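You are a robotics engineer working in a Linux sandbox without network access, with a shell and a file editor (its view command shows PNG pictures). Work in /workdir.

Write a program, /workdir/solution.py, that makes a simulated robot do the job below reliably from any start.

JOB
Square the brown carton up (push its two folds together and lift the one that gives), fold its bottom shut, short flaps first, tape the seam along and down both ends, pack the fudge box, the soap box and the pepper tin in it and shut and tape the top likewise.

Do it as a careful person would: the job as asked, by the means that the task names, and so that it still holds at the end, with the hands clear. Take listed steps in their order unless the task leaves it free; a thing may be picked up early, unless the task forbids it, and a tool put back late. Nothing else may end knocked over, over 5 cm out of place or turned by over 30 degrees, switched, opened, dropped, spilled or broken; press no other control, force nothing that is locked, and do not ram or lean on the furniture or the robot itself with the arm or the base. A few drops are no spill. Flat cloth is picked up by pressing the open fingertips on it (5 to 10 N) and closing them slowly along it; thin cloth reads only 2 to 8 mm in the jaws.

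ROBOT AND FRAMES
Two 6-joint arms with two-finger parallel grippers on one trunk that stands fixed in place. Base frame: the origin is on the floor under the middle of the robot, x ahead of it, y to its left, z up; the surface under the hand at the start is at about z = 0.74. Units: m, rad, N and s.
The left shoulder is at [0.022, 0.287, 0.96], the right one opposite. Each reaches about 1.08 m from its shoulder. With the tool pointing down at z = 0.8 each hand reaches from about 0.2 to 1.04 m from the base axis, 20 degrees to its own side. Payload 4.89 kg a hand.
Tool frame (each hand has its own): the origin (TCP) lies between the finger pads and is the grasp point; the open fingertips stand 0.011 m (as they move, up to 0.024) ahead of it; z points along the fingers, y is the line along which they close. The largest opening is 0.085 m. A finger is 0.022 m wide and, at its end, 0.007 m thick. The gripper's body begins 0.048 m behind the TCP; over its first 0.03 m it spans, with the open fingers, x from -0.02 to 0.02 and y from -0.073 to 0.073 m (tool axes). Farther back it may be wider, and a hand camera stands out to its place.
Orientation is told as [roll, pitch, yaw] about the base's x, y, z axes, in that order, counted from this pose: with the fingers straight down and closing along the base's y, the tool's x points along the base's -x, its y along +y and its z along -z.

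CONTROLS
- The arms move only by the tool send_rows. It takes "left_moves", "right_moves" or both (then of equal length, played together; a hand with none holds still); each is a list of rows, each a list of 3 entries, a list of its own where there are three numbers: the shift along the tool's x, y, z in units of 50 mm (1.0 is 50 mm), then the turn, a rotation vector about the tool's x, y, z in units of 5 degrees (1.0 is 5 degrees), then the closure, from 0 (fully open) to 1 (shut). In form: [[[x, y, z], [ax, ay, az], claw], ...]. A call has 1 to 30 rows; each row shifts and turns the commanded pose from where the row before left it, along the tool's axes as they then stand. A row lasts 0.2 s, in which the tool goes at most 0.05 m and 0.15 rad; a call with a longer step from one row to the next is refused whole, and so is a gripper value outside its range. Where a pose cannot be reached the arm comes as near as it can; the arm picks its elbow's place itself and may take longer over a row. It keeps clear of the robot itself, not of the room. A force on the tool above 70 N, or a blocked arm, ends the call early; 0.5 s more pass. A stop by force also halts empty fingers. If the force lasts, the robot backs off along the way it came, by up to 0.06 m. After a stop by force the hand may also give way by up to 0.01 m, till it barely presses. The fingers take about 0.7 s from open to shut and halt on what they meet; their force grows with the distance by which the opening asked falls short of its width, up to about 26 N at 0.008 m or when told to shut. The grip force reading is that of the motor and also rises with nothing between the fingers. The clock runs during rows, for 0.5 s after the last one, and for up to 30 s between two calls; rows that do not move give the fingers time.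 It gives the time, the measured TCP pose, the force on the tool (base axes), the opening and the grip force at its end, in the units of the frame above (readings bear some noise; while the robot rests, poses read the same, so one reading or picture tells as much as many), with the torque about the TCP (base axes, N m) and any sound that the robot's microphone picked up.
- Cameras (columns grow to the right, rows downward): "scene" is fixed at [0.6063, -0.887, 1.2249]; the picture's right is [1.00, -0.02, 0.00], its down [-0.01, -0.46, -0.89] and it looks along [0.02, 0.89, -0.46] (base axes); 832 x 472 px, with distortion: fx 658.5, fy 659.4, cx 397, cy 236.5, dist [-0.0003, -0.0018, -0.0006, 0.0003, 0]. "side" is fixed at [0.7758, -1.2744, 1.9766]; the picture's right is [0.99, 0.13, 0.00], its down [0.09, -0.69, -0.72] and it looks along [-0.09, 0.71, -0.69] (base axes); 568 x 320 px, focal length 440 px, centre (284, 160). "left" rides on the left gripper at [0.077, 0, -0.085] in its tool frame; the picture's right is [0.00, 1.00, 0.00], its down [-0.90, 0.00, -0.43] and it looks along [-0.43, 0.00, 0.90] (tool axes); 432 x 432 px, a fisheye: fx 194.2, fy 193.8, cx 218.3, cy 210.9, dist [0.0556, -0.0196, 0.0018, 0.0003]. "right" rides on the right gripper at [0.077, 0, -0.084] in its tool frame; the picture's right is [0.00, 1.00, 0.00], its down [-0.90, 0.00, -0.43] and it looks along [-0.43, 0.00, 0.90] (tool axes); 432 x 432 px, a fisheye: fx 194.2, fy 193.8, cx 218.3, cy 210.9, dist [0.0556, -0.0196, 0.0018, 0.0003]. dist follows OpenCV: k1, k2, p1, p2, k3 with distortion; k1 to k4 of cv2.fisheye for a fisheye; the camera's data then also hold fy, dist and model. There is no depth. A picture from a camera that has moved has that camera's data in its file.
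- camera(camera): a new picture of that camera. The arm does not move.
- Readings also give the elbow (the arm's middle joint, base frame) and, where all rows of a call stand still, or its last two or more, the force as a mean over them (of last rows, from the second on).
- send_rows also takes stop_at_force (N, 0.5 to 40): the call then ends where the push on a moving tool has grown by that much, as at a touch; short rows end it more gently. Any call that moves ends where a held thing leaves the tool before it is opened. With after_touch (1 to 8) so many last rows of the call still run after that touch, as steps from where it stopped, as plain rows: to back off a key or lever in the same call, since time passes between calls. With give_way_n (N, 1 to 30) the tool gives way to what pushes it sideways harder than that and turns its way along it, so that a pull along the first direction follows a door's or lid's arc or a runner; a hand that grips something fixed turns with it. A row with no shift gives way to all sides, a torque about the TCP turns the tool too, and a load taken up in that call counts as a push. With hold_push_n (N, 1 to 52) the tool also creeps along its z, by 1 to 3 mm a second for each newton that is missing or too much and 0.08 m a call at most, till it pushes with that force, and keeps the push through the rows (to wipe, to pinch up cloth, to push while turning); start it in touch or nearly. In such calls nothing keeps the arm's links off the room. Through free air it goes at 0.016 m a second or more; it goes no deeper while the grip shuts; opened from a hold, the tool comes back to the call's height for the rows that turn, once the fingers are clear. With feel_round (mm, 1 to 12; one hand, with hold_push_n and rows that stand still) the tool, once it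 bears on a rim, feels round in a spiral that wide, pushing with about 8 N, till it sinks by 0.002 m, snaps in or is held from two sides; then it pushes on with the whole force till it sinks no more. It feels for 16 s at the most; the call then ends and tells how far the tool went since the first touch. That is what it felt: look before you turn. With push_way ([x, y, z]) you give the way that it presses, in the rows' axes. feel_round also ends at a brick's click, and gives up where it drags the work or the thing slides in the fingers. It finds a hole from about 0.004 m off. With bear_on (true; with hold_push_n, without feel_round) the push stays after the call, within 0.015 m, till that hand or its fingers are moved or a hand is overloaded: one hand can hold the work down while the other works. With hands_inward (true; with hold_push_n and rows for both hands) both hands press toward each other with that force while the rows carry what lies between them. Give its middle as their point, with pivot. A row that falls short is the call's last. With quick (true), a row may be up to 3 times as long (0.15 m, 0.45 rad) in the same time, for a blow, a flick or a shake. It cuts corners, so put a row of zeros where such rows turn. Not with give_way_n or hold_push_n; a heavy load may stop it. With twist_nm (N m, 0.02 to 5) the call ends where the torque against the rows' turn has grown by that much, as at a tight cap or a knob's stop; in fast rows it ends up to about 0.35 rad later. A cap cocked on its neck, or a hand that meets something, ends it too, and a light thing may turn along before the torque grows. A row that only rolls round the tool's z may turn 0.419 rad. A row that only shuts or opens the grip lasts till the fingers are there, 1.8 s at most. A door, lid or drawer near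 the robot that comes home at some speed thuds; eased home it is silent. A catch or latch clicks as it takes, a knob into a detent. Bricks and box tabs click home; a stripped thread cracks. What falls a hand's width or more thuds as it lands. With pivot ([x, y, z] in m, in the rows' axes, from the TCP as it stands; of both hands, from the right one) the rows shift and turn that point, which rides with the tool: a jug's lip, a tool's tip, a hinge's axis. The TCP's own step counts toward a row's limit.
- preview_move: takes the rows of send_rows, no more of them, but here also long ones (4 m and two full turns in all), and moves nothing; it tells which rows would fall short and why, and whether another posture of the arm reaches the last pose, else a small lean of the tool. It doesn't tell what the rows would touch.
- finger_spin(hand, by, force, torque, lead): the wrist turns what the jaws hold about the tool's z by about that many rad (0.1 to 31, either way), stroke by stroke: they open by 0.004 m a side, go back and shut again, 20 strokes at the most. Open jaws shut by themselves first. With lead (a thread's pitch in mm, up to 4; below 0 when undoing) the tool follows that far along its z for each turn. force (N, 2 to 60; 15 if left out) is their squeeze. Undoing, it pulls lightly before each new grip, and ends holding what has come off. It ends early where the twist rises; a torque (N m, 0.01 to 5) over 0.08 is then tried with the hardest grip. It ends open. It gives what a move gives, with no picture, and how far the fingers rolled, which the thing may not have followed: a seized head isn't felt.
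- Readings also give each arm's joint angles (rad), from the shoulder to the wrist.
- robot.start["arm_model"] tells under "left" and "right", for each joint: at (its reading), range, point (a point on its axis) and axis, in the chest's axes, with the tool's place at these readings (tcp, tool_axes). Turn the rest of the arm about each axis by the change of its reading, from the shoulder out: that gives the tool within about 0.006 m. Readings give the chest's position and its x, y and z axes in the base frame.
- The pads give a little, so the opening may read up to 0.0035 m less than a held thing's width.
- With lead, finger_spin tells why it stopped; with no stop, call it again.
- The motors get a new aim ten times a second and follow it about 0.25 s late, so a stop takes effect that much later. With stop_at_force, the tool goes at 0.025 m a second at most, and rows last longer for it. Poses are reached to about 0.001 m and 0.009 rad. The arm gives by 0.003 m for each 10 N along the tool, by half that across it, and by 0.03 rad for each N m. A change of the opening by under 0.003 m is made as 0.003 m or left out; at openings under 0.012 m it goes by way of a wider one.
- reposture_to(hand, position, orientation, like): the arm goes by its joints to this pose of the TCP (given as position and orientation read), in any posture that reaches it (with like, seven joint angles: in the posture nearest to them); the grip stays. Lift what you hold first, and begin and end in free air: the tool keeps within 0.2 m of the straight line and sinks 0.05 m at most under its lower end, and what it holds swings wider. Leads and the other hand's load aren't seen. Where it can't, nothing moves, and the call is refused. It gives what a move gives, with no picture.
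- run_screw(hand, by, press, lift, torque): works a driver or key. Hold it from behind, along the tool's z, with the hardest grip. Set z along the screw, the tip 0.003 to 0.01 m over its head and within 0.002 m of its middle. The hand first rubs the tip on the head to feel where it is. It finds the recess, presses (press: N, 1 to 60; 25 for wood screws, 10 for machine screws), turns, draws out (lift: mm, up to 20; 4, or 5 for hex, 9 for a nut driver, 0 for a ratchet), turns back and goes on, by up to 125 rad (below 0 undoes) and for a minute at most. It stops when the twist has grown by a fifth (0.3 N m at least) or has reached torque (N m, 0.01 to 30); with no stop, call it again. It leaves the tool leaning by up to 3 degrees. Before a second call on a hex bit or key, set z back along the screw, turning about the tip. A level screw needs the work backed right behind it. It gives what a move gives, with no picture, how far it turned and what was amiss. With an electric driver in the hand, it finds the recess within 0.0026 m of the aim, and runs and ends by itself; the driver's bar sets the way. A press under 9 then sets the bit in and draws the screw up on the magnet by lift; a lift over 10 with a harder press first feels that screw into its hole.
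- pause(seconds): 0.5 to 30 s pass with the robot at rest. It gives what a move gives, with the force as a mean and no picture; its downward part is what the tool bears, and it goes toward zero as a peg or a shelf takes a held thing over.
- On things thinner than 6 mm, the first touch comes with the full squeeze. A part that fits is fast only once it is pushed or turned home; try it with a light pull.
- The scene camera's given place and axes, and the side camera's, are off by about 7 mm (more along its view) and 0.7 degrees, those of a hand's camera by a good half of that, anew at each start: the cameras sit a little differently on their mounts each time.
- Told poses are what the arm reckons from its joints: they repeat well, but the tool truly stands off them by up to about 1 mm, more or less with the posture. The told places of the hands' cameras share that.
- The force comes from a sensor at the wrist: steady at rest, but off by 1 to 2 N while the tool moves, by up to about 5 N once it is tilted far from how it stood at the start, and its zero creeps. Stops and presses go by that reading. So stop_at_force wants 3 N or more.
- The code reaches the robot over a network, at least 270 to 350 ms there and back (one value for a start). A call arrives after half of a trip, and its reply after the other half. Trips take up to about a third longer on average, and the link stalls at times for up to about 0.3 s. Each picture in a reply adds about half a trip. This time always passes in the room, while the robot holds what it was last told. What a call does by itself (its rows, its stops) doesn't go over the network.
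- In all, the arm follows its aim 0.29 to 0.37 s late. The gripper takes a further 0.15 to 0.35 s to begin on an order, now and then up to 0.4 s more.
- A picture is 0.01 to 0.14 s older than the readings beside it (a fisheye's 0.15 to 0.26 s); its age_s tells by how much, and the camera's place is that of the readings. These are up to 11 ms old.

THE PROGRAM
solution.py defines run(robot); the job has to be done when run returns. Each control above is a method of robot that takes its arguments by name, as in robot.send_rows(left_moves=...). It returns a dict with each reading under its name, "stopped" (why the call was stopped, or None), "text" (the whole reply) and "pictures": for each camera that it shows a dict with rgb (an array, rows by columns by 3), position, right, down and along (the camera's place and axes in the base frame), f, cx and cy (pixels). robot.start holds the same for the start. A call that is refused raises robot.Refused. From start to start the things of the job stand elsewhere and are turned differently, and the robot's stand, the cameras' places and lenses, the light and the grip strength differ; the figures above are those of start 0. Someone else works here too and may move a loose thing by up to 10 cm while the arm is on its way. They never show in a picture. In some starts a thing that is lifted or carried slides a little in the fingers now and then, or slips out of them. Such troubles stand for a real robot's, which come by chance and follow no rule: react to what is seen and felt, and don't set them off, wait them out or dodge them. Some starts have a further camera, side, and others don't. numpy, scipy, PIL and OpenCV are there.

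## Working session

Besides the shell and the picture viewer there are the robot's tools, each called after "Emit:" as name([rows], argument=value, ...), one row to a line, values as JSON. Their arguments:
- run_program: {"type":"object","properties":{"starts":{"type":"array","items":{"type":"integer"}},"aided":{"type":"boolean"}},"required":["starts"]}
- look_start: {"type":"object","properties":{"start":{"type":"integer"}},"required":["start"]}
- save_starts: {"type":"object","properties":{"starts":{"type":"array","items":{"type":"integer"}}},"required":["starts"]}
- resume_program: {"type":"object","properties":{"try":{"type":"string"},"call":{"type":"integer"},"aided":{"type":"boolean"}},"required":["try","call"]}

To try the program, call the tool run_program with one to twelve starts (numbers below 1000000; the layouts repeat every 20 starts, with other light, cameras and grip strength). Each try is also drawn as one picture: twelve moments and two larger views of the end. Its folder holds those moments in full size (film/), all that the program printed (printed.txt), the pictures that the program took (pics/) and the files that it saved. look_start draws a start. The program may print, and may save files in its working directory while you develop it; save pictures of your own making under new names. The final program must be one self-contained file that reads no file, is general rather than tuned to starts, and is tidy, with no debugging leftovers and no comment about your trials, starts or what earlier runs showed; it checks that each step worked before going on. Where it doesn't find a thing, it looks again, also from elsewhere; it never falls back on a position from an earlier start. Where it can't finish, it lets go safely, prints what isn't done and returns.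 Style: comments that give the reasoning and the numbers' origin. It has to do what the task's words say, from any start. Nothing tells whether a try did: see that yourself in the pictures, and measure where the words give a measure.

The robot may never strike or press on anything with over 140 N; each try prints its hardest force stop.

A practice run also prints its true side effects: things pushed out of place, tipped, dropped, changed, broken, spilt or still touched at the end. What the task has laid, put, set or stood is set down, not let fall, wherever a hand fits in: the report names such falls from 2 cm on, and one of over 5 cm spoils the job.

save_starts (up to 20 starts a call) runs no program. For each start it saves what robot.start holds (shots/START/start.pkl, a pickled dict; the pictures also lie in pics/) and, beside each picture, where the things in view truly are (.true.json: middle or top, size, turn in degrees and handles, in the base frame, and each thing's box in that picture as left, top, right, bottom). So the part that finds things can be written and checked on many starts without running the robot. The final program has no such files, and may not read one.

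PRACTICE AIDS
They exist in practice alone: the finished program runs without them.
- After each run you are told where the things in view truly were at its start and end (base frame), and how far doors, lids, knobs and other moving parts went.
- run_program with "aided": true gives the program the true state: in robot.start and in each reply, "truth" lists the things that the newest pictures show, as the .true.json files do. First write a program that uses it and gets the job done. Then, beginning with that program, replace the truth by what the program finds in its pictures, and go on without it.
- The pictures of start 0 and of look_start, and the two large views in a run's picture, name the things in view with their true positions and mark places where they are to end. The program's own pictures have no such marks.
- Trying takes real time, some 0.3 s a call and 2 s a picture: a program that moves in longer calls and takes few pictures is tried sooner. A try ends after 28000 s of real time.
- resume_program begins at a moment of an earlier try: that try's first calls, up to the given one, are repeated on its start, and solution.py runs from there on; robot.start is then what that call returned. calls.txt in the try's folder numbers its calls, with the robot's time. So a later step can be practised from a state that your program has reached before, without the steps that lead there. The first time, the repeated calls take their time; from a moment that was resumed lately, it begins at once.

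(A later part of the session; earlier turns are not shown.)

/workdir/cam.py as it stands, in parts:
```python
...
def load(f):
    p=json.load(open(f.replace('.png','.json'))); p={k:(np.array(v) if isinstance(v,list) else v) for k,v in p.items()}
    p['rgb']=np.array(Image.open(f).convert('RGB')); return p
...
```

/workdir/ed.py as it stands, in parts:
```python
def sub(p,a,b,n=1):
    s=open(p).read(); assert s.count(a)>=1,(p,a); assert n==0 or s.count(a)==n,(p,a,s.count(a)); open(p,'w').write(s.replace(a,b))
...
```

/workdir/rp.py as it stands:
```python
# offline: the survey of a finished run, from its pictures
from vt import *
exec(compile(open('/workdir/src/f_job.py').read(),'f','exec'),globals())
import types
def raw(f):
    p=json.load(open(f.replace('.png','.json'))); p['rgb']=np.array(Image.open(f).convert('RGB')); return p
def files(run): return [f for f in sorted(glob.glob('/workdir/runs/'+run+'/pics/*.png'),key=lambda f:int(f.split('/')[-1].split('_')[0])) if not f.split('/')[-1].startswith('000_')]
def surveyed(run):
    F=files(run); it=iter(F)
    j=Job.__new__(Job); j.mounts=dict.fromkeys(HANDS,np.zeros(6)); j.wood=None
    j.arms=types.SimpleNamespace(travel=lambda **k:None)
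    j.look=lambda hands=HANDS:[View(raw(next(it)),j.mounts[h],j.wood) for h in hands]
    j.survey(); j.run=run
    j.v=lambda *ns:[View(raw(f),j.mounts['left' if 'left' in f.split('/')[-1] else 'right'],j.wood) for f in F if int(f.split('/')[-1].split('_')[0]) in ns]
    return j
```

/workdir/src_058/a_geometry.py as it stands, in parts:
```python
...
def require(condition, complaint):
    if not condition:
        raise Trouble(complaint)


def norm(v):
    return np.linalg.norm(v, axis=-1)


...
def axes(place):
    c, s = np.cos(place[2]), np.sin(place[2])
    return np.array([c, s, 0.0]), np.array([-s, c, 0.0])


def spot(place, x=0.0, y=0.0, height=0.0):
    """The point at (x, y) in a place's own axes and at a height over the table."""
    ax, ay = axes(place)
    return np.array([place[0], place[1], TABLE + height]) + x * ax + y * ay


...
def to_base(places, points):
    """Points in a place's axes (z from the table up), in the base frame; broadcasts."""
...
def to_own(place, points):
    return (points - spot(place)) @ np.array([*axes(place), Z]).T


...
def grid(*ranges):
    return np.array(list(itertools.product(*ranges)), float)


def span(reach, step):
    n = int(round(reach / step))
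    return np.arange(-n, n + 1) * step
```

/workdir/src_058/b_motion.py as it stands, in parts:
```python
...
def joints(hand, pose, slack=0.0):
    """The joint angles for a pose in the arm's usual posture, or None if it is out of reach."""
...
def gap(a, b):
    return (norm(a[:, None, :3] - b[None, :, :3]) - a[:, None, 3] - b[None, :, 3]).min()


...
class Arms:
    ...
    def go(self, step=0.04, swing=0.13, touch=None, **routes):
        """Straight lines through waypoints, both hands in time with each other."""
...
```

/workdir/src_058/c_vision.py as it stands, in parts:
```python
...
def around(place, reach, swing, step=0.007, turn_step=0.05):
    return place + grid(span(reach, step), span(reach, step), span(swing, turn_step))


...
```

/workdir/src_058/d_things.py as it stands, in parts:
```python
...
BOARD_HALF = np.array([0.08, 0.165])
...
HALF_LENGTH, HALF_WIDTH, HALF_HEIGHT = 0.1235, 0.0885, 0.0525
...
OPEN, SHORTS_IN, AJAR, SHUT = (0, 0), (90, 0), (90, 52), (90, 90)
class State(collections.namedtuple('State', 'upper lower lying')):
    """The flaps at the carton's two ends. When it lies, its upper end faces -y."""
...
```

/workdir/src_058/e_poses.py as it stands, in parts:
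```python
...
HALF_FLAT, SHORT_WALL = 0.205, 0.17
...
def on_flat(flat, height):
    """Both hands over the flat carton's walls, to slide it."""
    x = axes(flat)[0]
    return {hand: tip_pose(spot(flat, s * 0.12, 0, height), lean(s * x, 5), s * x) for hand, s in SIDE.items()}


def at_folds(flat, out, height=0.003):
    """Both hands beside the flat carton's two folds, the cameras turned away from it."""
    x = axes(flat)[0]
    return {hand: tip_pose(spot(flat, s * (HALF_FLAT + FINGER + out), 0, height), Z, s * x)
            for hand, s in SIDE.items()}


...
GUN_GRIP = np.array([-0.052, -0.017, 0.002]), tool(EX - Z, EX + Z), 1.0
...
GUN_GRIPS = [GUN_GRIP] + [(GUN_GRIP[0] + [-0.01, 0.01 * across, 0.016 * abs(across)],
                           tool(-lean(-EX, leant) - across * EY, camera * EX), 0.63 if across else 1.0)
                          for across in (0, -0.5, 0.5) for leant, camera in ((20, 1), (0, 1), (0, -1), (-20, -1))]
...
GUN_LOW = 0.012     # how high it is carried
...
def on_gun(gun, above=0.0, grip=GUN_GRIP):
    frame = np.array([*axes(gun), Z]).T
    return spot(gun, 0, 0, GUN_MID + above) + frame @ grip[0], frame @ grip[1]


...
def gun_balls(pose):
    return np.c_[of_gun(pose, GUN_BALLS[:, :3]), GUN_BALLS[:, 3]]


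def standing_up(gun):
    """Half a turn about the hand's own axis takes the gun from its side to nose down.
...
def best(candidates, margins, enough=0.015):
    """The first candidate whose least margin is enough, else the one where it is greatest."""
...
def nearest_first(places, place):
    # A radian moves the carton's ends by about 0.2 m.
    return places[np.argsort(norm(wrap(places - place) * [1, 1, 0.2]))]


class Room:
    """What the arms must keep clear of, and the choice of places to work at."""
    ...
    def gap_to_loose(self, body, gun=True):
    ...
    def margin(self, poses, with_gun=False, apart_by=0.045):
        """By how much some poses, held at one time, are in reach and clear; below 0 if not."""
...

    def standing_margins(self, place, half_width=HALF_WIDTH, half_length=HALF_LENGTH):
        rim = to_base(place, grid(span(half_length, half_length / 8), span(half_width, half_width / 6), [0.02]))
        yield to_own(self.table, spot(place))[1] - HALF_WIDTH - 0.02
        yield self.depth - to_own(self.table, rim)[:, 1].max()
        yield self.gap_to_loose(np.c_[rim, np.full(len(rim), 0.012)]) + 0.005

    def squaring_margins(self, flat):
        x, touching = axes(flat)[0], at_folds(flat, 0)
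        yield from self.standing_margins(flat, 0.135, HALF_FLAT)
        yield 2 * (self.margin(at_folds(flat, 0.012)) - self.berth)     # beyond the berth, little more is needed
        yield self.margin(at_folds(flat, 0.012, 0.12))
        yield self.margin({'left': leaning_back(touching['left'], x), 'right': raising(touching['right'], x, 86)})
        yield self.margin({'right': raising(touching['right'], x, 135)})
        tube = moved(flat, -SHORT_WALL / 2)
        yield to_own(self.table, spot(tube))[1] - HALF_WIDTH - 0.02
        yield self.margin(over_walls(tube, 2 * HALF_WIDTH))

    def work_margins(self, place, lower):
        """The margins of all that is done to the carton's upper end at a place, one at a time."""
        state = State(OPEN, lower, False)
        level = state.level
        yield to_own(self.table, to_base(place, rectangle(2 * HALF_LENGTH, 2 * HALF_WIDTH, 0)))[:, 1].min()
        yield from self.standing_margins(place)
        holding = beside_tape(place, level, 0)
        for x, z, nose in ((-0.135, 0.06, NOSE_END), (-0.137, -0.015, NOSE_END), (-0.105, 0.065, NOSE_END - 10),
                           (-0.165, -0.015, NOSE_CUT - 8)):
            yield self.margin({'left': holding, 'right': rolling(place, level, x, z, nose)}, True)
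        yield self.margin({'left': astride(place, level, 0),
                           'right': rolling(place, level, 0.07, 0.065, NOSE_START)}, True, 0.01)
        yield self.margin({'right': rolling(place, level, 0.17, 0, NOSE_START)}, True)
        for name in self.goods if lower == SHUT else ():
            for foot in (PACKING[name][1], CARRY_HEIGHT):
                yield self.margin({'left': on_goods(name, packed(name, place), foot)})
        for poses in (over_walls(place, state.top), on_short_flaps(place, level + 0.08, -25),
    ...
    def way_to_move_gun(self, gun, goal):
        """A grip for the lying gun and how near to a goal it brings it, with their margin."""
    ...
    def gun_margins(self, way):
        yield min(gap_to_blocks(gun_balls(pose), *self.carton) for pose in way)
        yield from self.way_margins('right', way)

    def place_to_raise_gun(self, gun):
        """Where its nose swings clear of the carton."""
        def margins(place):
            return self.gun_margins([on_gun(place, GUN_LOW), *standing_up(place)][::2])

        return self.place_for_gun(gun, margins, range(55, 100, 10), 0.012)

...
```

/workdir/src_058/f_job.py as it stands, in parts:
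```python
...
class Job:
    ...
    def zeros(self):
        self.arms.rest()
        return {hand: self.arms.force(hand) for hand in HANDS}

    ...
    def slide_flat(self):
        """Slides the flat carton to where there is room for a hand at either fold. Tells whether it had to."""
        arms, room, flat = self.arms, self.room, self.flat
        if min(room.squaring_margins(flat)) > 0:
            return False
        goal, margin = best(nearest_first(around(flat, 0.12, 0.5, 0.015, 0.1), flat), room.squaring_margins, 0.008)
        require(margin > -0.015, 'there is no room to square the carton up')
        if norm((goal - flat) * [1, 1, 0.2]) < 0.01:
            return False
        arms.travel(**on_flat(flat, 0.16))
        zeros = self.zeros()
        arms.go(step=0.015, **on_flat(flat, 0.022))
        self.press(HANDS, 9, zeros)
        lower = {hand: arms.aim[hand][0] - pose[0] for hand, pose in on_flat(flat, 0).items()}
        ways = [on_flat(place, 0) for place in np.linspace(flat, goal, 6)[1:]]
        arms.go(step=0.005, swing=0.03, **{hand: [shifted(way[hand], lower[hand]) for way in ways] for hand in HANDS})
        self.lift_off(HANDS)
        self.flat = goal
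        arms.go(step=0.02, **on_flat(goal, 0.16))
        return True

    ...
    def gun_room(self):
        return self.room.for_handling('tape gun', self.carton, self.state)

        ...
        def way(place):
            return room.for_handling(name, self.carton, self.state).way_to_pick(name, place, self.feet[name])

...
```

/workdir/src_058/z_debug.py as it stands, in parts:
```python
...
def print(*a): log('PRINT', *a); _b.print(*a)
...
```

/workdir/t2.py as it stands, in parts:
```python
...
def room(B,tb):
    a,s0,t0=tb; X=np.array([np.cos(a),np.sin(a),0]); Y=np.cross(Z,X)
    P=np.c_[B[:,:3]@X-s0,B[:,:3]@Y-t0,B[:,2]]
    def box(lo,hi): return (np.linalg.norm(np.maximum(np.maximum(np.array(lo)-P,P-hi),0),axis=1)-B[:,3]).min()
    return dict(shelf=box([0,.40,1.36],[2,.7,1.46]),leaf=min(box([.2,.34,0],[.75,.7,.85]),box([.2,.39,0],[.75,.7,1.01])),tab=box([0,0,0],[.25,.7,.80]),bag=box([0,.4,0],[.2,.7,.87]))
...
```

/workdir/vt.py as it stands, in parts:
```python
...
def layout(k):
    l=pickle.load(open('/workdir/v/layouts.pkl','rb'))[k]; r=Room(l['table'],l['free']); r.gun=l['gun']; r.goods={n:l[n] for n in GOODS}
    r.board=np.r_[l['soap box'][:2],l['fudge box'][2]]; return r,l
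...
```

View /workdir/v/a.png

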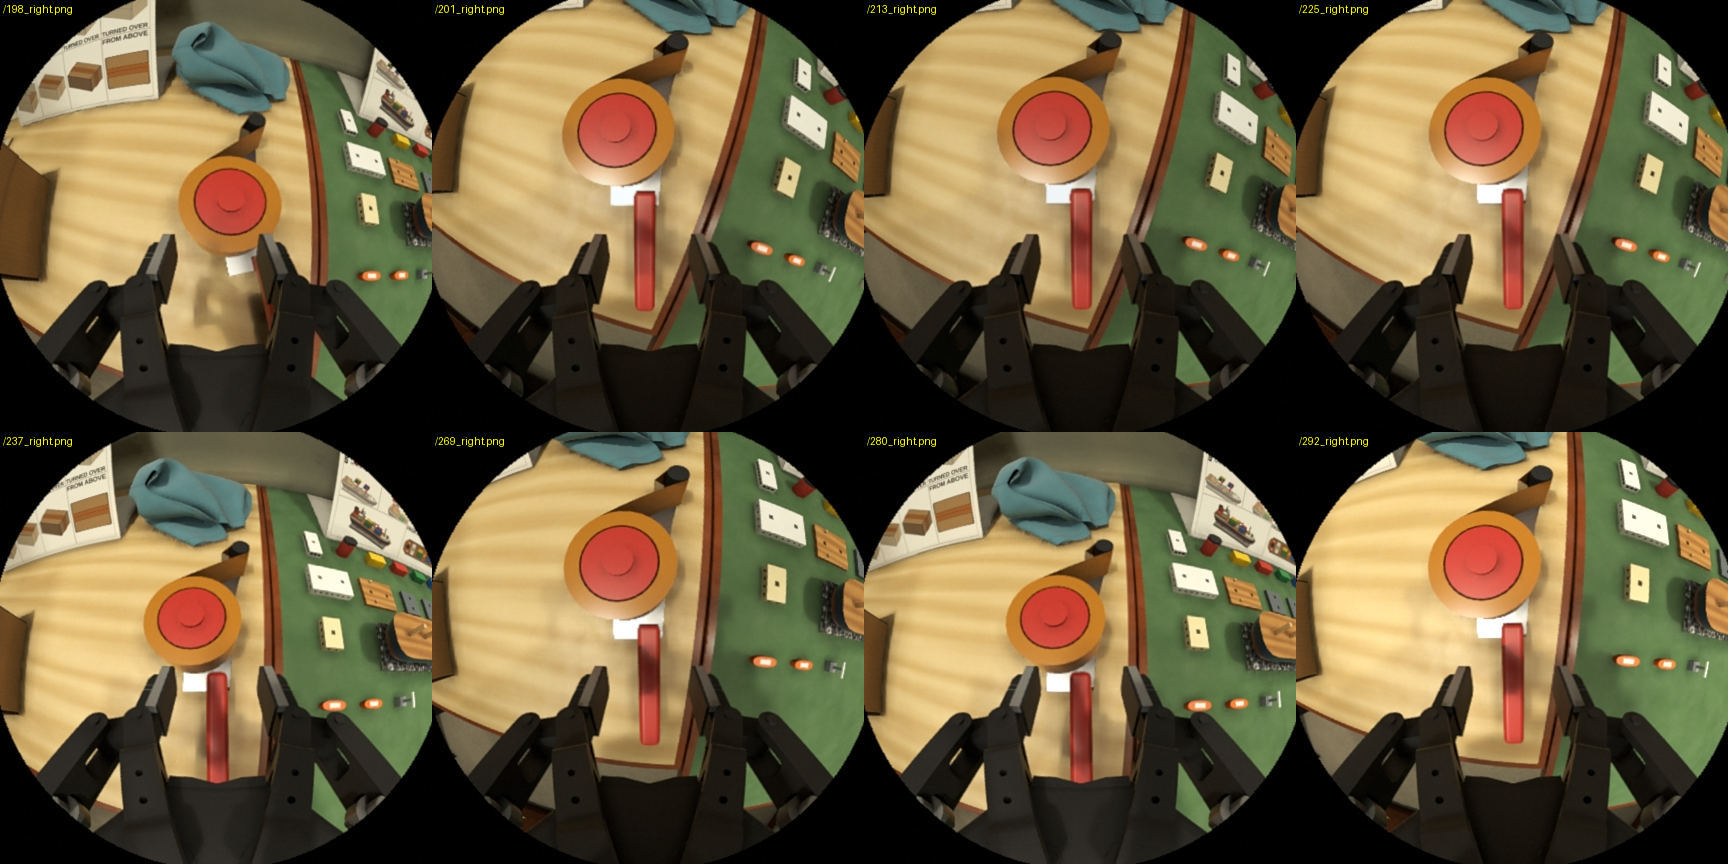

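```bash
cd /workdir; cat > t1.py <<'E'
from rp import *
j=surveyed('058_start557'); r=j.room
j.state=State(AJAR,OPEN,False); j.carton=np.array([0.607,-0.123,-0.511]); room=j.gun_room()
for g in ([0.958,-0.38,1.117],[0.979,-0.383,0.884],[0.927,-0.338,0.921]):
    g=np.array(g)
    for h in (0.1,0.06,0.012,0):
        p=on_gun(g,h); q=joints('right',p); print(g,h,round(room.margin({'right':p}),4),q)
E
python3 t1.py; cat runs/058_start501/calls.txt | awk '{printf "%s:%s ", $1, substr($4,1,4)} END{print ""}' | cut -c1-6000; ls runs/058_start501/pics/*.png | xargs -n1 basename | sort -n | tr '\n' ' '
```

```text
[ 0.958 -0.38   1.117] 0.1 0.0705 [-0.365  1.013  0.955  2.056  0.789  1.696]
[ 0.958 -0.38   1.117] 0.06 0.0595 [-0.365  1.061  0.97   2.12   0.789  1.696]
[ 0.958 -0.38   1.117] 0.012 0.0126 [-0.365  1.126  0.974  2.188  0.789  1.696]
[ 0.958 -0.38   1.117] 0 0.0013 [-0.365  1.143  0.972  2.203  0.789  1.696]
[ 0.979 -0.383  0.884] 0.1 0.0836 [-0.35   0.979  1.086  2.384  0.84   2.03 ]
[ 0.979 -0.383  0.884] 0.06 0.0597 [-0.35   1.033  1.094  2.446  0.84   2.03 ]
[ 0.979 -0.383  0.884] 0.012 0.013 [-0.35   1.103  1.09   2.512  0.84   2.03 ]
[ 0.979 -0.383  0.884] 0 0.0019 [-0.35   1.122  1.087  2.527  0.84   2.03 ]
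[ 0.927 -0.338  0.921] 0.1 0.09 [-0.32   0.867  1.311  2.491  0.838  2.021]
[ 0.927 -0.338  0.921] 0.06 0.0886 [-0.32   0.925  1.319  2.557  0.838  2.021]
[ 0.927 -0.338  0.921] 0.012 0.0504 [-0.32   1.001  1.315  2.629  0.838  2.021]
[ 0.927 -0.338  0.921] 0 0.0384 [-0.32   1.021  1.312  2.646  0.838  2.021]
1:paus 2:came 3:came 4:send 5:paus 6:came 7:came 8:send 9:paus 10:came 11:came 12:send 13:paus 14:came 15:came 16:send 17:paus 18:came 19:came 20:send 21:paus 22:send 23:send 24:send 25:send 26:send 27:send 28:send 29:send 30:send 31:send 32:send 33:paus 34:came 35:came 36:send 37:paus 38:came 39:came 40:send 41:send 42:send 43:send 44:send 45:send 46:send 47:send 48:send 49:send 50:send 51:send 52:paus 53:send 54:send 55:send 56:send 57:paus 58:came 59:came 60:send 61:paus 62:came 63:came 64:send 65:paus 66:send 67:send 68:send 69:send 70:send 71:send 72:send 73:send 74:send 75:paus 76:came 77:came 78:send 79:paus 80:came 81:came 82:send 83:send 84:paus 85:send 86:send 87:send 88:send 89:paus 90:came 91:came 92:send 93:paus 94:came 95:came 96:send 97:send 98:send 99:paus 100:send 101:send 102:send 103:paus 104:came 105:came 106:send 107:paus 108:came 109:came 110:paus 111:send 112:send 113:send 114:send 115:send 116:send 117:paus 118:came 119:came 120:send 121:paus 122:came 123:send 124:send 125:send 126:paus 127:came 128:send 129:send 130:send 131:paus 132:paus 133:came 134:send 135:paus 136:came 137:send 138:paus 139:came 140:send 141:send 142:send 143:send 144:send 145:send 146:send 147:send 148:send 149:send 150:paus 151:came 152:send 153:send 154:send 155:send 156:send 157:send 158:send 159:send 160:send 161:send 162:send 163:send 164:send 165:send 166:send 167:send 168:send 169:send 170:send 171:send 172:paus 173:send 174:send 175:send 176:send 177:send 178:send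 179:send 180:send 181:send 182:paus 183:came 184:send 185:send 186:send 187:send 188:send 189:send 190:send 191:send 192:send 193:send 194:send 195:send 196:send 197:send 198:send 199:send 200:send 201:send 202:send 203:send 204:send 205:send 206:paus 207:came 208:send 209:send 210:send 211:send 212:send 213:send 214:send 215:send 216:send 217:send 218:send 219:paus 220:came 221:came 222:paus 223:send 224:send 225:send 226:send 227:send 228:send 229:paus 230:came 231:came 232:send 233:paus 234:came 235:send 236:send 237:send 238:paus 239:came 240:send 241:send 242:send 243:paus 244:paus 245:came 246:send 247:paus 248:came 249:send 250:paus 251:came 252:send 253:send 254:send 255:send 256:send 257:send 258:send 259:send 260:send 261:send 262:paus 263:came 264:send 265:send 266:send 267:send 268:send 269:send 270:send 271:send 272:send 273:send 274:send 275:send 276:send 277:send 278:send 279:send 280:send 281:send 282:paus 283:send 284:send 285:send 286:send 287:send 288:send 289:send 290:send 291:send 292:paus 293:came 294:send 295:send 296:send 297:send 298:send 299:send 300:send 301:send 302:send 303:send 304:send 305:send 306:send 307:send 308:send 309:send 310:send 311:send 312:send 313:send 314:send 315:send 316:send 317:paus 318:came 319:send 320:send 321:send 322:send 323:send 324:send 325:send 326:send 327:paus 328:came 329:send 330:send 331:paus 332:came 333:came 334:send 335:paus 336:came 337:came 338:send 339:paus 340:send 341:send 342:send 343:send 344:send 345:send 346:send 347:send 348:paus 349:came 350:came 351:send 352:paus 353:came 354:came 355:send 356:paus 357:send 358:send 359:send 360:send 361:send 362:send 363:send 364:send 365:send 366:paus 367:came 368:came 369:send 370:paus 371:came 372:came 373:send 374:paus 375:send 376:send 377:send 378:send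 379:send 380:send 381:send 382:send 383:send 384:paus 385:came 386:came 387:send 388:paus 389:came 390:came 391:send 392:send 393:paus 394:came 395:send 396:send 397:send 398:send 399:send 400:send 401:paus 402:came 403:came 404:send 405:send 406:send 407:send 408:send 409:paus 410:came 411:came 412:send 413:paus 414:came 415:came 416:send 417:send 418:paus 419:came 420:send 421:send 422:send 423:send 424:send 425:send 426:paus 427:came 428:came 429:send 430:send 431:send 432:send 433:send 434:paus 435:came 436:came 437:send 438:paus 439:came 440:came 441:send 442:send 443:paus 444:came 445:send 446:send 447:send 448:send 449:send 450:send 451:paus 452:came 453:came 454:send 455:send 456:send 457:send 458:send 459:paus 460:came 461:came 462:send 463:paus 464:came 465:came 466:send 467:send 468:paus 469:send 470:send 471:send 472:send 473:paus 474:came 475:came 476:send 477:paus 478:came 479:came 480:send 481:send 482:send 483:paus 484:send 485:send 486:send 487:paus 488:came 489:came 490:send 491:paus 492:came 493:came 494:paus 495:send 496:send 497:send 498:send 499:send 500:send 501:send 502:paus 503:came 504:came 505:send 506:paus 507:came 508:send 509:send 510:send 511:paus 512:came 513:send 514:send 515:send 516:paus 517:paus 518:came 519:send 520:paus 521:came 522:send 523:paus 524:came 525:send 526:send 527:send 528:send 529:send 530:send 531:send 532:send 533:send 534:send 535:send 536:send 537:paus 538:came 539:send 540:send 541:send 542:send 543:send 544:send 545:send 546:send 547:send 548:send 549:send 550:send 551:send 552:paus 553:came 554:send 555:send 556:send 557:send 558:send 559:send 560:send 561:send 562:send 563:send 564:send 565:send 566:paus 567:came 568:came 569:send 570:paus 571:came 572:came 573:send 574:paus 575:came 576:came 577:send 578:paus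 579:came 580:came 581:send 582:paus 583:came 584:came 585:send 586:paus 587:came 588:came 589:send 590:paus 591:came 592:came 593:send 594:paus 595:came 596:came 597:send 598:paus 599:came 600:came 601:send 602:paus 603:came 604:came 605:send 606:send 607:send 608:send 609:paus 610:came 611:came 612:send 613:paus 614:came 615:came 616:send 617:paus 618:came 619:came 620:send 621:paus 622:came 623:came 624:send 625:paus 626:came 627:came 628:send 629:paus 630:came 631:came 632:send 633:paus 634:came 635:came 636:send 637:paus 638:came 639:came 640:send 641:paus 642:came 643:came 644:send 645:paus 646:came 647:came 648:send 649:send 650:send 651:send 652:paus 653:came 654:came 655:send 656:paus 657:came 658:came 659:send 660:paus 661:came 662:came 663:send 664:paus 665:came 666:came 667:send 668:paus 669:came 670:came 671:send 672:paus 673:came 674:came 675:send 676:paus 677:came 678:came 679:se
000_left.png 000_right.png 000_scene.png 000_side.png 002_left.png 003_right.png 007_left.png 008_right.png 012_left.png 013_right.png 017_left.png 018_right.png 022_left.png 023_right.png 042_left.png 043_right.png 047_left.png 048_right.png 075_left.png 076_right.png 080_left.png 081_right.png 097_left.png 098_right.png 102_left.png 103_right.png 115_left.png 116_right.png 119_left.png 120_right.png 131_left.png 132_right.png 136_left.png 137_right.png 147_left.png 148_right.png 151_right.png 157_right.png 164_right.png 167_right.png 170_right.png 183_right.png 219_right.png 244_right.png 259_left.png 260_right.png 269_left.png 270_right.png 274_right.png 279_right.png 286_right.png 289_right.png 292_right.png 305_right.png 337_right.png 363_right.png 374_right.png 378_left.png 379_right.png 382_left.png 383_right.png 396_left.png 397_right.png 400_left.png 401_right.png 415_left.png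 416_right.png 419_left.png 420_right.png 434_left.png 435_right.png 438_left.png 439_right.png 443_left.png 452_left.png 453_right.png 460_left.png 461_right.png 464_left.png 465_right.png 469_left.png 478_left.png 479_right.png 486_left.png 487_right.png 490_left.png 491_right.png 496_left.png 504_left.png 505_right.png 512_left.png 513_right.png 517_left.png 518_right.png 527_left.png 528_right.png 531_left.png 532_right.png 542_left.png 543_right.png 546_left.png 547_right.png 557_left.png 558_right.png 561_right.png 566_right.png 573_right.png 576_right.png 579_right.png 593_right.png 608_right.png 623_left.png 624_right.png 627_left.png 628_right.png 631_left.png 632_right.png 635_left.png 636_right.png 639_left.png 640_right.png 644_left.png 645_right.png 648_left.png 649_right.png 652_left.png 653_right.png 656_left.png 657_right.png 660_left.png 661_right.png 667_left.png 668_right.png 671_left.png 672_right.png 675_left.png 676_right.png 680_left.png 681_right.png 684_left.png 685_right.png 688_left.png 689_right.png 692_left.png 693_right.png 696_left.png 697_right.png 700_left.png 701_right.png 704_left.png 705_right.png 712_left.png 713_right.png 716_left.png 717_right.png 720_left.png 721_right.png 724_left.png 725_right.png 728_left.png 729_right.png 732_left.png 733_right.png 736_left.png 737_right.png 740_left.png 741_right.png 744_left.png 745_right.png 748_left.png 749_right.png 756_left.png 757_right.png 760_left.png 761_right.png 764_left.png 765_right.png 768_left.png 769_right.png 772_left.png 773_right.png 776_left.png 777_right.png 780_left.png 781_right.png 784_left.png 785_right.png 788_left.png 789_right.png 792_left.png 793_right.png 800_left.png 801_right.png 804_left.png 805_right.png 808_left.png 809_right.png 812_left.png 813_right.png 816_left.png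 817_right.png 820_left.png 821_right.png 824_left.png 825_right.png 828_left.png 829_right.png 832_left.png 833_right.png 836_left.png 837_right.png 
```

View /workdir/runs/058_start501/film.png

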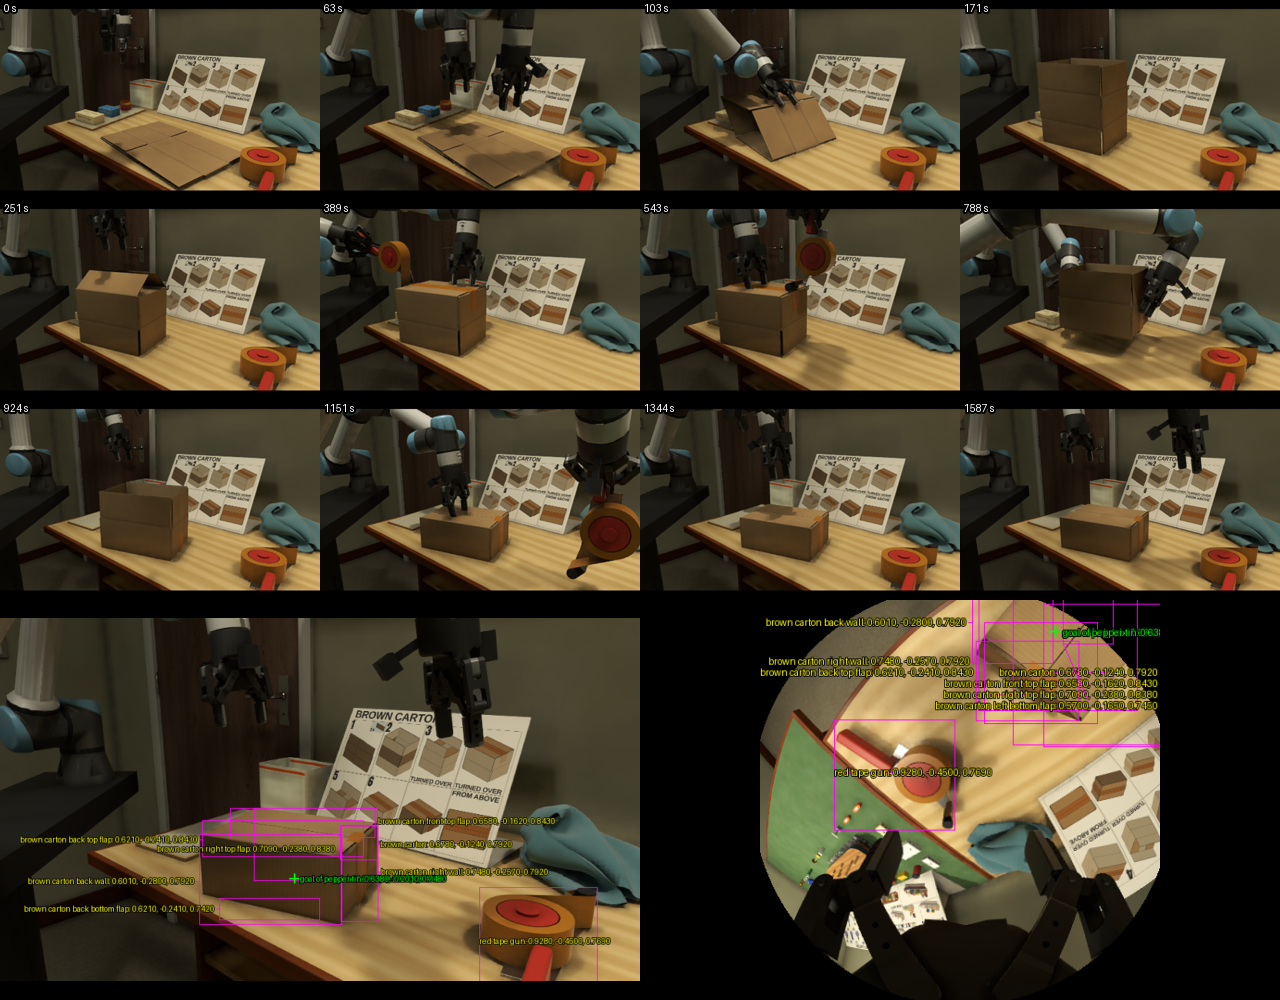

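```bash
cd /workdir; cp -r src src_058b; cat ed.py | head -20; cat > e2.py <<'E'
from ed import *
sub(E,'''    def standing_margins(self, place, half_width=HALF_WIDTH, half_length=HALF_LENGTH):
        rim = to_base(place, grid(span(half_length, half_length / 8), span(half_width, half_width / 6), [0.02]))
        yield to_own(self.table, spot(place))[1] - HALF_WIDTH - 0.02
        yield self.depth - to_own(self.table, rim)[:, 1].max()
        yield self.gap_to_loose(np.c_[rim, np.full(len(rim), 0.012)]) + 0.005

    def squaring_margins(self, flat):
        x, touching = axes(flat)[0], at_folds(flat, 0)
        yield from self.standing_margins(flat, 0.135, HALF_FLAT)
''','''    def standing_margins(self, place, half_width=HALF_WIDTH, half_length=HALF_LENGTH):
        rim = to_base(place, grid(span(half_length, half_length / 8), span(half_width, half_width / 6), [0.02]))
        yield to_own(self.table, spot(place))[1] - HALF_WIDTH - 0.02
        yield self.depth - to_own(self.table, rim)[:, 1].max()
        yield self.gap_to_loose(np.c_[rim, np.full(len(rim), 0.012)]) + 0.005

    def lying_margin(self, flat):
        return min(self.standing_margins(flat, 0.135, HALF_FLAT))

    def way_to_slide(self, flat):
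        """The flat carton's way to the nearest place with room to square it up, and that place's margin.

        On the straight way its corners may sweep things aside; then it makes the least detour that spares them.
        """
        allowed = min(self.lying_margin(flat), 0) - 0.002

        def way_to(goal):
            middle = (flat + goal) / 2
            ways = (np.vstack([np.linspace(flat, via, 5)[1:], np.linspace(via, goal, 5)[1:]])
                    for via in nearest_first(around(middle, 0.06, 0.2, 0.02, 0.2), middle))
            return best(ways, lambda way: map(self.lying_margin, way), allowed)

        def margins(goal):
            yield from self.squaring_margins(goal)
            yield 0.008 + way_to(goal)[1] - allowed

        goal, margin = best(nearest_first(around(flat, 0.12, 0.5, 0.015, 0.1), flat), margins, 0.008)
        return way_to(goal)[0], margin

    def squaring_margins(self, flat):
        x, touching = axes(flat)[0], at_folds(flat, 0)
        yield self.lying_margin(flat)
''')
sub(E,'''        """Where its nose swings clear of the carton."""
        def margins(place):
            return self.gun_margins([on_gun(place, GUN_LOW), *standing_up(place)][::2])
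''','''        """Where the hand has room to take it, and its nose swings clear of the carton."""
        def margins(place):
            return self.gun_margins([on_gun(place, 0.1), on_gun(place), *list(standing_up(place))[1::2]])
''')
sub(F,'''        goal, margin = best(nearest_first(around(flat, 0.12, 0.5, 0.015, 0.1), flat), room.squaring_margins, 0.008)
        require(margin > -0.015, 'there is no room to square the carton up')
        if norm((goal - flat) * [1, 1, 0.2]) < 0.01:
''','''        places, margin = room.way_to_slide(flat)
        require(margin > -0.015, 'there is no room to square the carton up')
        if norm((places[-1] - flat) * [1, 1, 0.2]) < 0.01:
''')
sub(F,'''        ways = [on_flat(place, 0) for place in np.linspace(flat, goal, 6)[1:]]
''','''        ways = [on_flat(place, 0) for place in places]
''')
sub(F,'''        self.flat = goal
        arms.go(step=0.02, **on_flat(goal, 0.16))
''','''        self.flat = places[-1]
        arms.go(step=0.02, **on_flat(self.flat, 0.16))
''')
E
python3 e2.py; cat > t1.py <<'E'
from rp import *
j=surveyed('058_start557'); r=j.room
t=time.time(); w,m=r.way_to_slide(j.flat); print(j.flat,'\n',w,m,[round(r.lying_margin(p),3) for p in w],time.time()-t)
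j.state=State(AJAR,OPEN,False); j.carton=np.array([0.607,-0.123,-0.511]); room=j.gun_room()
for g in ([0.958,-0.38,1.117],[0.979,-0.383,0.884],[0.927,-0.338,0.921]):
    g=np.array(g)
    for _ in range(3):
        place=room.place_to_raise_gun(g); (grip,goal),m=room.way_to_move_gun(g,place)
        print(g,place,[i for i,x in enumerate(GUN_GRIPS) if x is grip],goal,round(m,3))
        if grip is GUN_GRIP and np.allclose(goal[:2], place[:2]): break
        g=goal
for k in range(20):
    r,l=layout(k); fl=l['flat'] if 'flat' in l else l['carton']
    if min(r.squaring_margins(fl))>0: print(k,'ok'); continue
    t=time.time(); goal,m0=best(nearest_first(around(fl, 0.12, 0.5, 0.015, 0.1), fl), r.squaring_margins, 0.008); t0=time.time()-t
    t=time.time(); w,m=r.way_to_slide(fl)
    print(k,'start',round(r.lying_margin(fl),3),'old',goal-fl,round(m0,3),round(min(map(r.lying_margin,np.linspace(fl,goal,9))),3),round(t0,1),'new',w[-1]-fl,'detour',w[3]-(fl+w[-1])/2,round(m,3),round(min(map(r.lying_margin,w)),3),round(time.time()-t,1))
E
time python3 t1.py
```

```text
def sub(p,a,b,n=1):
    s=open(p).read(); assert s.count(a)>=1,(p,a); assert n==0 or s.count(a)==n,(p,a,s.count(a)); open(p,'w').write(s.replace(a,b))
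def cut(p,a,b,new):
    "replace from the start of a up to the start of b (None: the end)"
    s=open(p).read(); i=s.index(a); j=s.index(b,i+1) if b else len(s); open(p,'w').write(s[:i]+new+s[j:])
A,B,C,D,E,F,ZD=['/workdir/src/'+f for f in('a_geometry.py','b_motion.py','c_vision.py','d_things.py','e_poses.py','f_job.py','z_debug.py')]
[ 0.713 -0.154 -0.691] 
 [[ 0.694 -0.162 -0.753]
 [ 0.676 -0.169 -0.816]
 [ 0.657 -0.177 -0.878]
 [ 0.638 -0.184 -0.941]
 [ 0.649 -0.192 -1.003]
 [ 0.661 -0.199 -1.066]
 [ 0.672 -0.207 -1.128]
 [ 0.683 -0.214 -1.191]] 0.008273975865463249 [np.float64(0.007), np.float64(0.01), np.float64(0.007), np.float64(0.004), np.float64(0.005), np.float64(0.0), np.float64(0.004), np.float64(0.008)] 1.5152206420898438
[ 0.958 -0.38   1.117] [ 0.964 -0.365  0.871] [1] [ 0.964 -0.365  0.871] 0.016
[ 0.964 -0.365  0.871] [ 0.964 -0.365  0.871] [0] [ 0.964 -0.365  0.871] 0.017
[ 0.979 -0.383  0.884] [ 0.964 -0.365  0.871] [1] [ 0.964 -0.365  0.871] 0.015
[ 0.964 -0.365  0.871] [ 0.964 -0.365  0.871] [0] [ 0.964 -0.365  0.871] 0.017
[ 0.927 -0.338  0.921] [ 0.927 -0.338  0.921] [0] [ 0.927 -0.338  0.921] 0.038
0 start -0.001 old [-0.045 -0.015 -0.2  ] 0.01 -0.001 0.3 new [-0.045 -0.015 -0.2  ] detour [0. 0. 0.] 0.01 0.003 0.4
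1 start 0.009 old [-0.015  0.     0.   ] 0.017 0.009 0.0 new [-0.015  0.     0.   ] detour [0. 0. 0.] 0.017 0.01 0.0
2 start 0.003 old [-0.015  0.     0.   ] 0.013 0.003 0.0 new [-0.015  0.     0.   ] detour [0. 0. 0.] 0.013 0.004 0.0
3 start -0.032 old [ 0.   0.  -0.5] 0.01 -0.047 0.7 new [ 0.   0.  -0.5] detour [-0.02  0.02  0.  ] 0.009 -0.033 0.7
4 start 0.004 old [ 0.03   0.015 -0.5  ] 0.019 0.004 1.4 new [ 0.03   0.015 -0.5  ] detour [0. 0. 0.] 0.016 0.006 1.5
5 start 0.002 old [ 0.    -0.045 -0.3  ] 0.004 -0.025 2.1 new [ 0.    -0.045 -0.3  ] detour [-0.04  0.02  0.  ] 0.004 0.0 3.1
6 start 0.0 old [ 0.     0.045 -0.1  ] 0.014 0.0 0.2 new [ 0.     0.045 -0.1  ] detour [0. 0. 0.] 0.014 0.005 0.5
7 ok
8 start -0.017 old [-0.045  0.     0.   ] 0.011 -0.017 0.2 new [-0.045  0.     0.   ] detour [0. 0. 0.] 0.011 -0.013 1.1
9 start 0.011 old [-0.03  0.   -0.3 ] 0.016 0.011 0.6 new [-0.03  0.   -0.3 ] detour [0. 0. 0.] 0.016 0.016 0.6
10 ok
11 start -0.009 old [-0.06  -0.045 -0.5  ] 0.001 -0.031 2.2 new [-0.06  -0.045 -0.5  ] detour [-0.04  0.02  0.  ] 0.001 -0.009 2.9
12 start 0.009 old [ 0.    -0.015  0.1  ] 0.009 0.009 0.0 new [ 0.    -0.015  0.1  ] detour [0. 0. 0.] 0.009 0.009 0.1
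13 ok
14 start 0.025 old [-0.015  0.    -0.2  ] 0.013 0.015 0.2 new [-0.015  0.    -0.2  ] detour [0. 0. 0.] 0.013 0.015 0.2
15 start -0.001 old [-0.075 -0.06  -0.2  ] 0.008 -0.001 0.9 new [-0.075 -0.06  -0.2  ] detour [0. 0. 0.] 0.008 0.003 1.0
16 ok
17 start -0.004 old [-0.045 -0.045 -0.5  ] 0.007 -0.031 1.8 new [-0.045 -0.045 -0.5  ] detour [-0.04  0.    0.  ] 0.007 -0.003 2.2
18 start 0.03 old [ 0.   0.  -0.1] 0.011 0.03 0.0 new [ 0.   0.  -0.1] detour [0. 0. 0.] 0.011 0.031 0.1
19 start -0.001 old [-0.015  0.03  -0.3  ] 0.009 -0.001 0.5 new [-0.015  0.03  -0.3  ] detour [0. 0. 0.] 0.009 0.002 0.7
real	0m41.857s
user	0m40.902s
sys	0m0.786s
```

```bash
cd /workdir; grep -n "^BOARD\|^HALF_FLAT\|BOARD_HALF =" src/*.py; cat > t1.py <<'E'
from rp import *
def ov(r,p):
    rim = to_base(p, grid(span(HALF_FLAT, HALF_FLAT / 12), span(.135, .135 / 10), [0.004]))
    own=np.abs(to_own(r.board,rim)[:,:2])-BOARD_HALF
    return round(float(own.max(1).min()),3)
def gv(r,p):
    rim = to_base(p, grid(span(HALF_FLAT, HALF_FLAT / 12), span(.135, .135 / 10), [0.02]))
    return round(float(gap(np.c_[rim,np.zeros(len(rim))],gun_balls(on_gun(r.gun)))),3)
for run in ['058_start557','058_start525','058_start511','057_start403','057_start405','057_start408','057_start417','058_start515']:
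    j=surveyed(run); r=j.room
    w,m=r.way_to_slide(j.flat); w=[j.flat,*w]
    print(run,'board',[ov(r,p) for p in w],'\n     gun',[gv(r,p) for p in w],'straight',min(gv(r,p) for p in np.linspace(w[0],w[-1],9)),flush=True)
E
time python3 t1.py
```

```text
src/d_things.py:62:BOARD = 0.009       # the thickness of the board that the goods stand on
src/d_things.py:193:BOARD_HALF = np.array([0.08, 0.165])
src/e_poses.py:8:HALF_FLAT, SHORT_WALL = 0.205, 0.17
058_start557 board [0.05, 0.038, 0.022, 0.008, -0.003, 0.003, 0.009, 0.019, 0.03] 
     gun [0.008, 0.014, 0.017, 0.016, 0.023, 0.012, 0.007, 0.011, 0.016] straight -0.031
058_start525 board [0.023, 0.016, 0.005, -0.005, -0.014, -0.009, -0.003, 0.003, 0.01] 
     gun [0.011, 0.01, 0.008, 0.008, 0.011, 0.006, 0.007, 0.015, 0.02] straight -0.014
058_start511 board [0.015, 0.011, 0.008, 0.004, -0.014, -0.011, -0.008, -0.003, 0.002] 
     gun [-0.004, 0.007, 0.015, 0.02, 0.023, 0.006, -0.003, -0.001, 0.011] straight -0.025
057_start403 board [0.05, 0.035, 0.022, 0.009, -0.002, 0.001, 0.005, 0.01, 0.017] 
     gun [-0.01, -0.01, -0.011, -0.008, 0.0, 0.001, 0.008, 0.017, 0.024] straight -0.027
057_start405 board [0.028, 0.015, 0.004, -0.007, -0.017, -0.012, -0.006, 0.001, 0.01] 
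     gun [0.015, 0.012, 0.01, 0.016, 0.027, 0.023, 0.023, 0.025, 0.021] straight -0.012
057_start408 board [0.122, 0.118, 0.114, 0.11, 0.106, 0.102, 0.098, 0.094, 0.09] 
     gun [-0.002, 0.002, 0.005, 0.009, 0.012, 0.016, 0.02, 0.023, 0.027] straight -0.002
057_start417 board [0.053, 0.047, 0.031, 0.016, 0.005, 0.004, 0.007, 0.011, 0.015] 
     gun [0.002, 0.008, 0.01, 0.009, 0.01, 0.003, 0.003, 0.01, 0.021] straight -0.024
058_start515 board [0.015, 0.013, 0.012, 0.012, 0.007, 0.005, 0.005, 0.006, 0.007] 
     gun [-0.002, 0.01, 0.019, 0.025, 0.029, 0.015, 0.0, -0.002, 0.012] straight -0.014
real	1m34.143s
user	1m30.709s
sys	0m3.799s
```

```bash
cd /workdir; grep -n "def gap_to_blocks" -A12 src/*.py | cut -c1-160; grep -n "^def gap(" -A5 src/*.py | cut -c1-160; cat > t0.py <<'E'
from rp import *
import glob,os
out={}
for run in sorted(os.path.basename(r) for r in glob.glob('runs/05[78]_*')):
    j=surveyed(run); r=j.room; out[run]=dict(table=r.table,depth=r.depth,gun=r.gun,board=r.board,goods=r.goods,flat=j.flat)
pickle.dump(out,open('v/surveys.pkl','wb'))
E
time python3 t0.py
```

```text
src/b_motion.py:83:def gap_to_blocks(body, place, blocks):
src/b_motion.py-84-    """From some balls to blocks, given by two corners in a place's axes."""
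src/b_motion.py-85-    p = to_own(place, body[:, :3])[:, None]
src/b_motion.py-86-    low, high = np.array(blocks, float).transpose(1, 0, 2)
src/b_motion.py-87-    return (norm(np.maximum(np.maximum(low - p, p - high), 0)) - body[:, 3:]).min()
src/b_motion.py-88-
src/b_motion.py-89-
src/b_motion.py-90-def between(a, b, share):
src/b_motion.py-91-    return a[0] + (b[0] - a[0]) * share, a[1] @ turn(rotvec(a[1].T @ b[1]) * share)
src/b_motion.py-92-
src/b_motion.py-93-
src/b_motion.py-94-def shifted(pose, by):
src/b_motion.py-95-    return (pose[0] + by,) + tuple(pose[1:])
src/b_motion.py:79:def gap(a, b):
src/b_motion.py-80-    return (norm(a[:, None, :3] - b[None, :, :3]) - a[:, None, 3] - b[None, :, 3]).min()
src/b_motion.py-81-
src/b_motion.py-82-
src/b_motion.py-83-def gap_to_blocks(body, place, blocks):
src/b_motion.py-84-    """From some balls to blocks, given by two corners in a place's axes."""
real	4m49.618s
user	4m38.092s
sys	0m10.783s
```

```bash
cd /workdir; cat > t1.py <<'E'
from vt import *
S=pickle.load(open('v/surveys.pkl','rb'))
def parts(r,p):
    rim = to_base(p, grid(span(HALF_FLAT, HALF_FLAT / 12), span(.135, .135 / 10), [0.02]))
    own=np.abs(to_own(r.board,rim)[:,:2])-BOARD_HALF
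    return float(own.max(1).min()), float(gap(np.c_[rim,np.zeros(len(rim))],gun_balls(on_gun(r.gun))))
for run,s in S.items():
    r=Room(s['table'],s['depth']); r.gun,r.board,r.goods=s['gun'],s['board'],s['goods']; fl=s['flat']
    if min(r.squaring_margins(fl))>0: continue
    goal,m0=best(nearest_first(around(fl, 0.12, 0.5, 0.015, 0.1), fl), r.squaring_margins, 0.008)
    def lm(p):
        a,b,_=r.standing_margins(p,.135,HALF_FLAT); return min(a,b,*parts(r,p))
    st=min(map(lm,np.linspace(fl,goal,9)))
    if st>-0.004: continue
    middle=(fl+goal)/2; t=time.time()
    ways = (np.vstack([np.linspace(fl, via, 5)[1:], np.linspace(via, goal, 5)[1:]]) for via in nearest_first(around(middle, 0.08, 0.25, 0.01, 0.125), middle))
    w,m=best(ways, lambda way: map(lm, way[[3,2,4,1,5,0,6,7]]), 0)
    print(run,'start',np.array(parts(r,fl)),'goal',goal-fl,round(m0,3),np.array(parts(r,goal)),'straight',round(st,3),'detour',w[3]-middle,round(m,3),round(time.time()-t,1),flush=True)
E
time python3 t1.py
```

```text
057_start400 start [0.053 0.008] goal [-0.06 -0.06 -0.5 ] 0.004 [0.004 0.017] straight -0.016 detour [-0.04 -0.02  0.  ] 0.001 0.2
057_start403 start [ 0.05 -0.01] goal [ 0.   0.  -0.5] 0.013 [0.017 0.024] straight -0.027 detour [-0.05  0.02  0.25] -0.001 1.3
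057_start405 start [0.028 0.015] goal [ 0.015 -0.015 -0.5  ] 0.008 [0.01  0.021] straight -0.012 detour [-0.03   0.     0.125] 0.001 0.1
057_start417 start [0.053 0.002] goal [-0.045 -0.045 -0.5  ] 0.007 [0.015 0.021] straight -0.024 detour [-0.04  0.    0.  ] 0.003 0.2
058_start511 start [ 0.015 -0.004] goal [-0.06  -0.045 -0.5  ] 0.002 [0.002 0.011] straight -0.025 detour [-0.06  -0.01   0.125] -0.001 1.4
058_start515 start [ 0.015 -0.002] goal [-0.09  -0.075 -0.5  ] 0.002 [0.007 0.012] straight -0.014 detour [-0.04  0.    0.  ] 0.002 0.2
058_start525 start [0.023 0.011] goal [ 0.   -0.03 -0.4 ] 0.008 [0.01 0.02] straight -0.014 detour [-0.02  0.    0.  ] 0.0 0.0
058_start540 start [0.06  0.003] goal [-0.06 -0.06 -0.5 ] 0.005 [0.009 0.014] straight -0.021 detour [-0.05   0.     0.125] 0.001 0.5
058_start557 start [0.05  0.008] goal [-0.03 -0.06 -0.5 ] 0.008 [0.03  0.016] straight -0.031 detour [-0.05  0.    0.  ] 0.002 0.3
real	0m22.020s
user	0m22.041s
sys	0m0.065s
```

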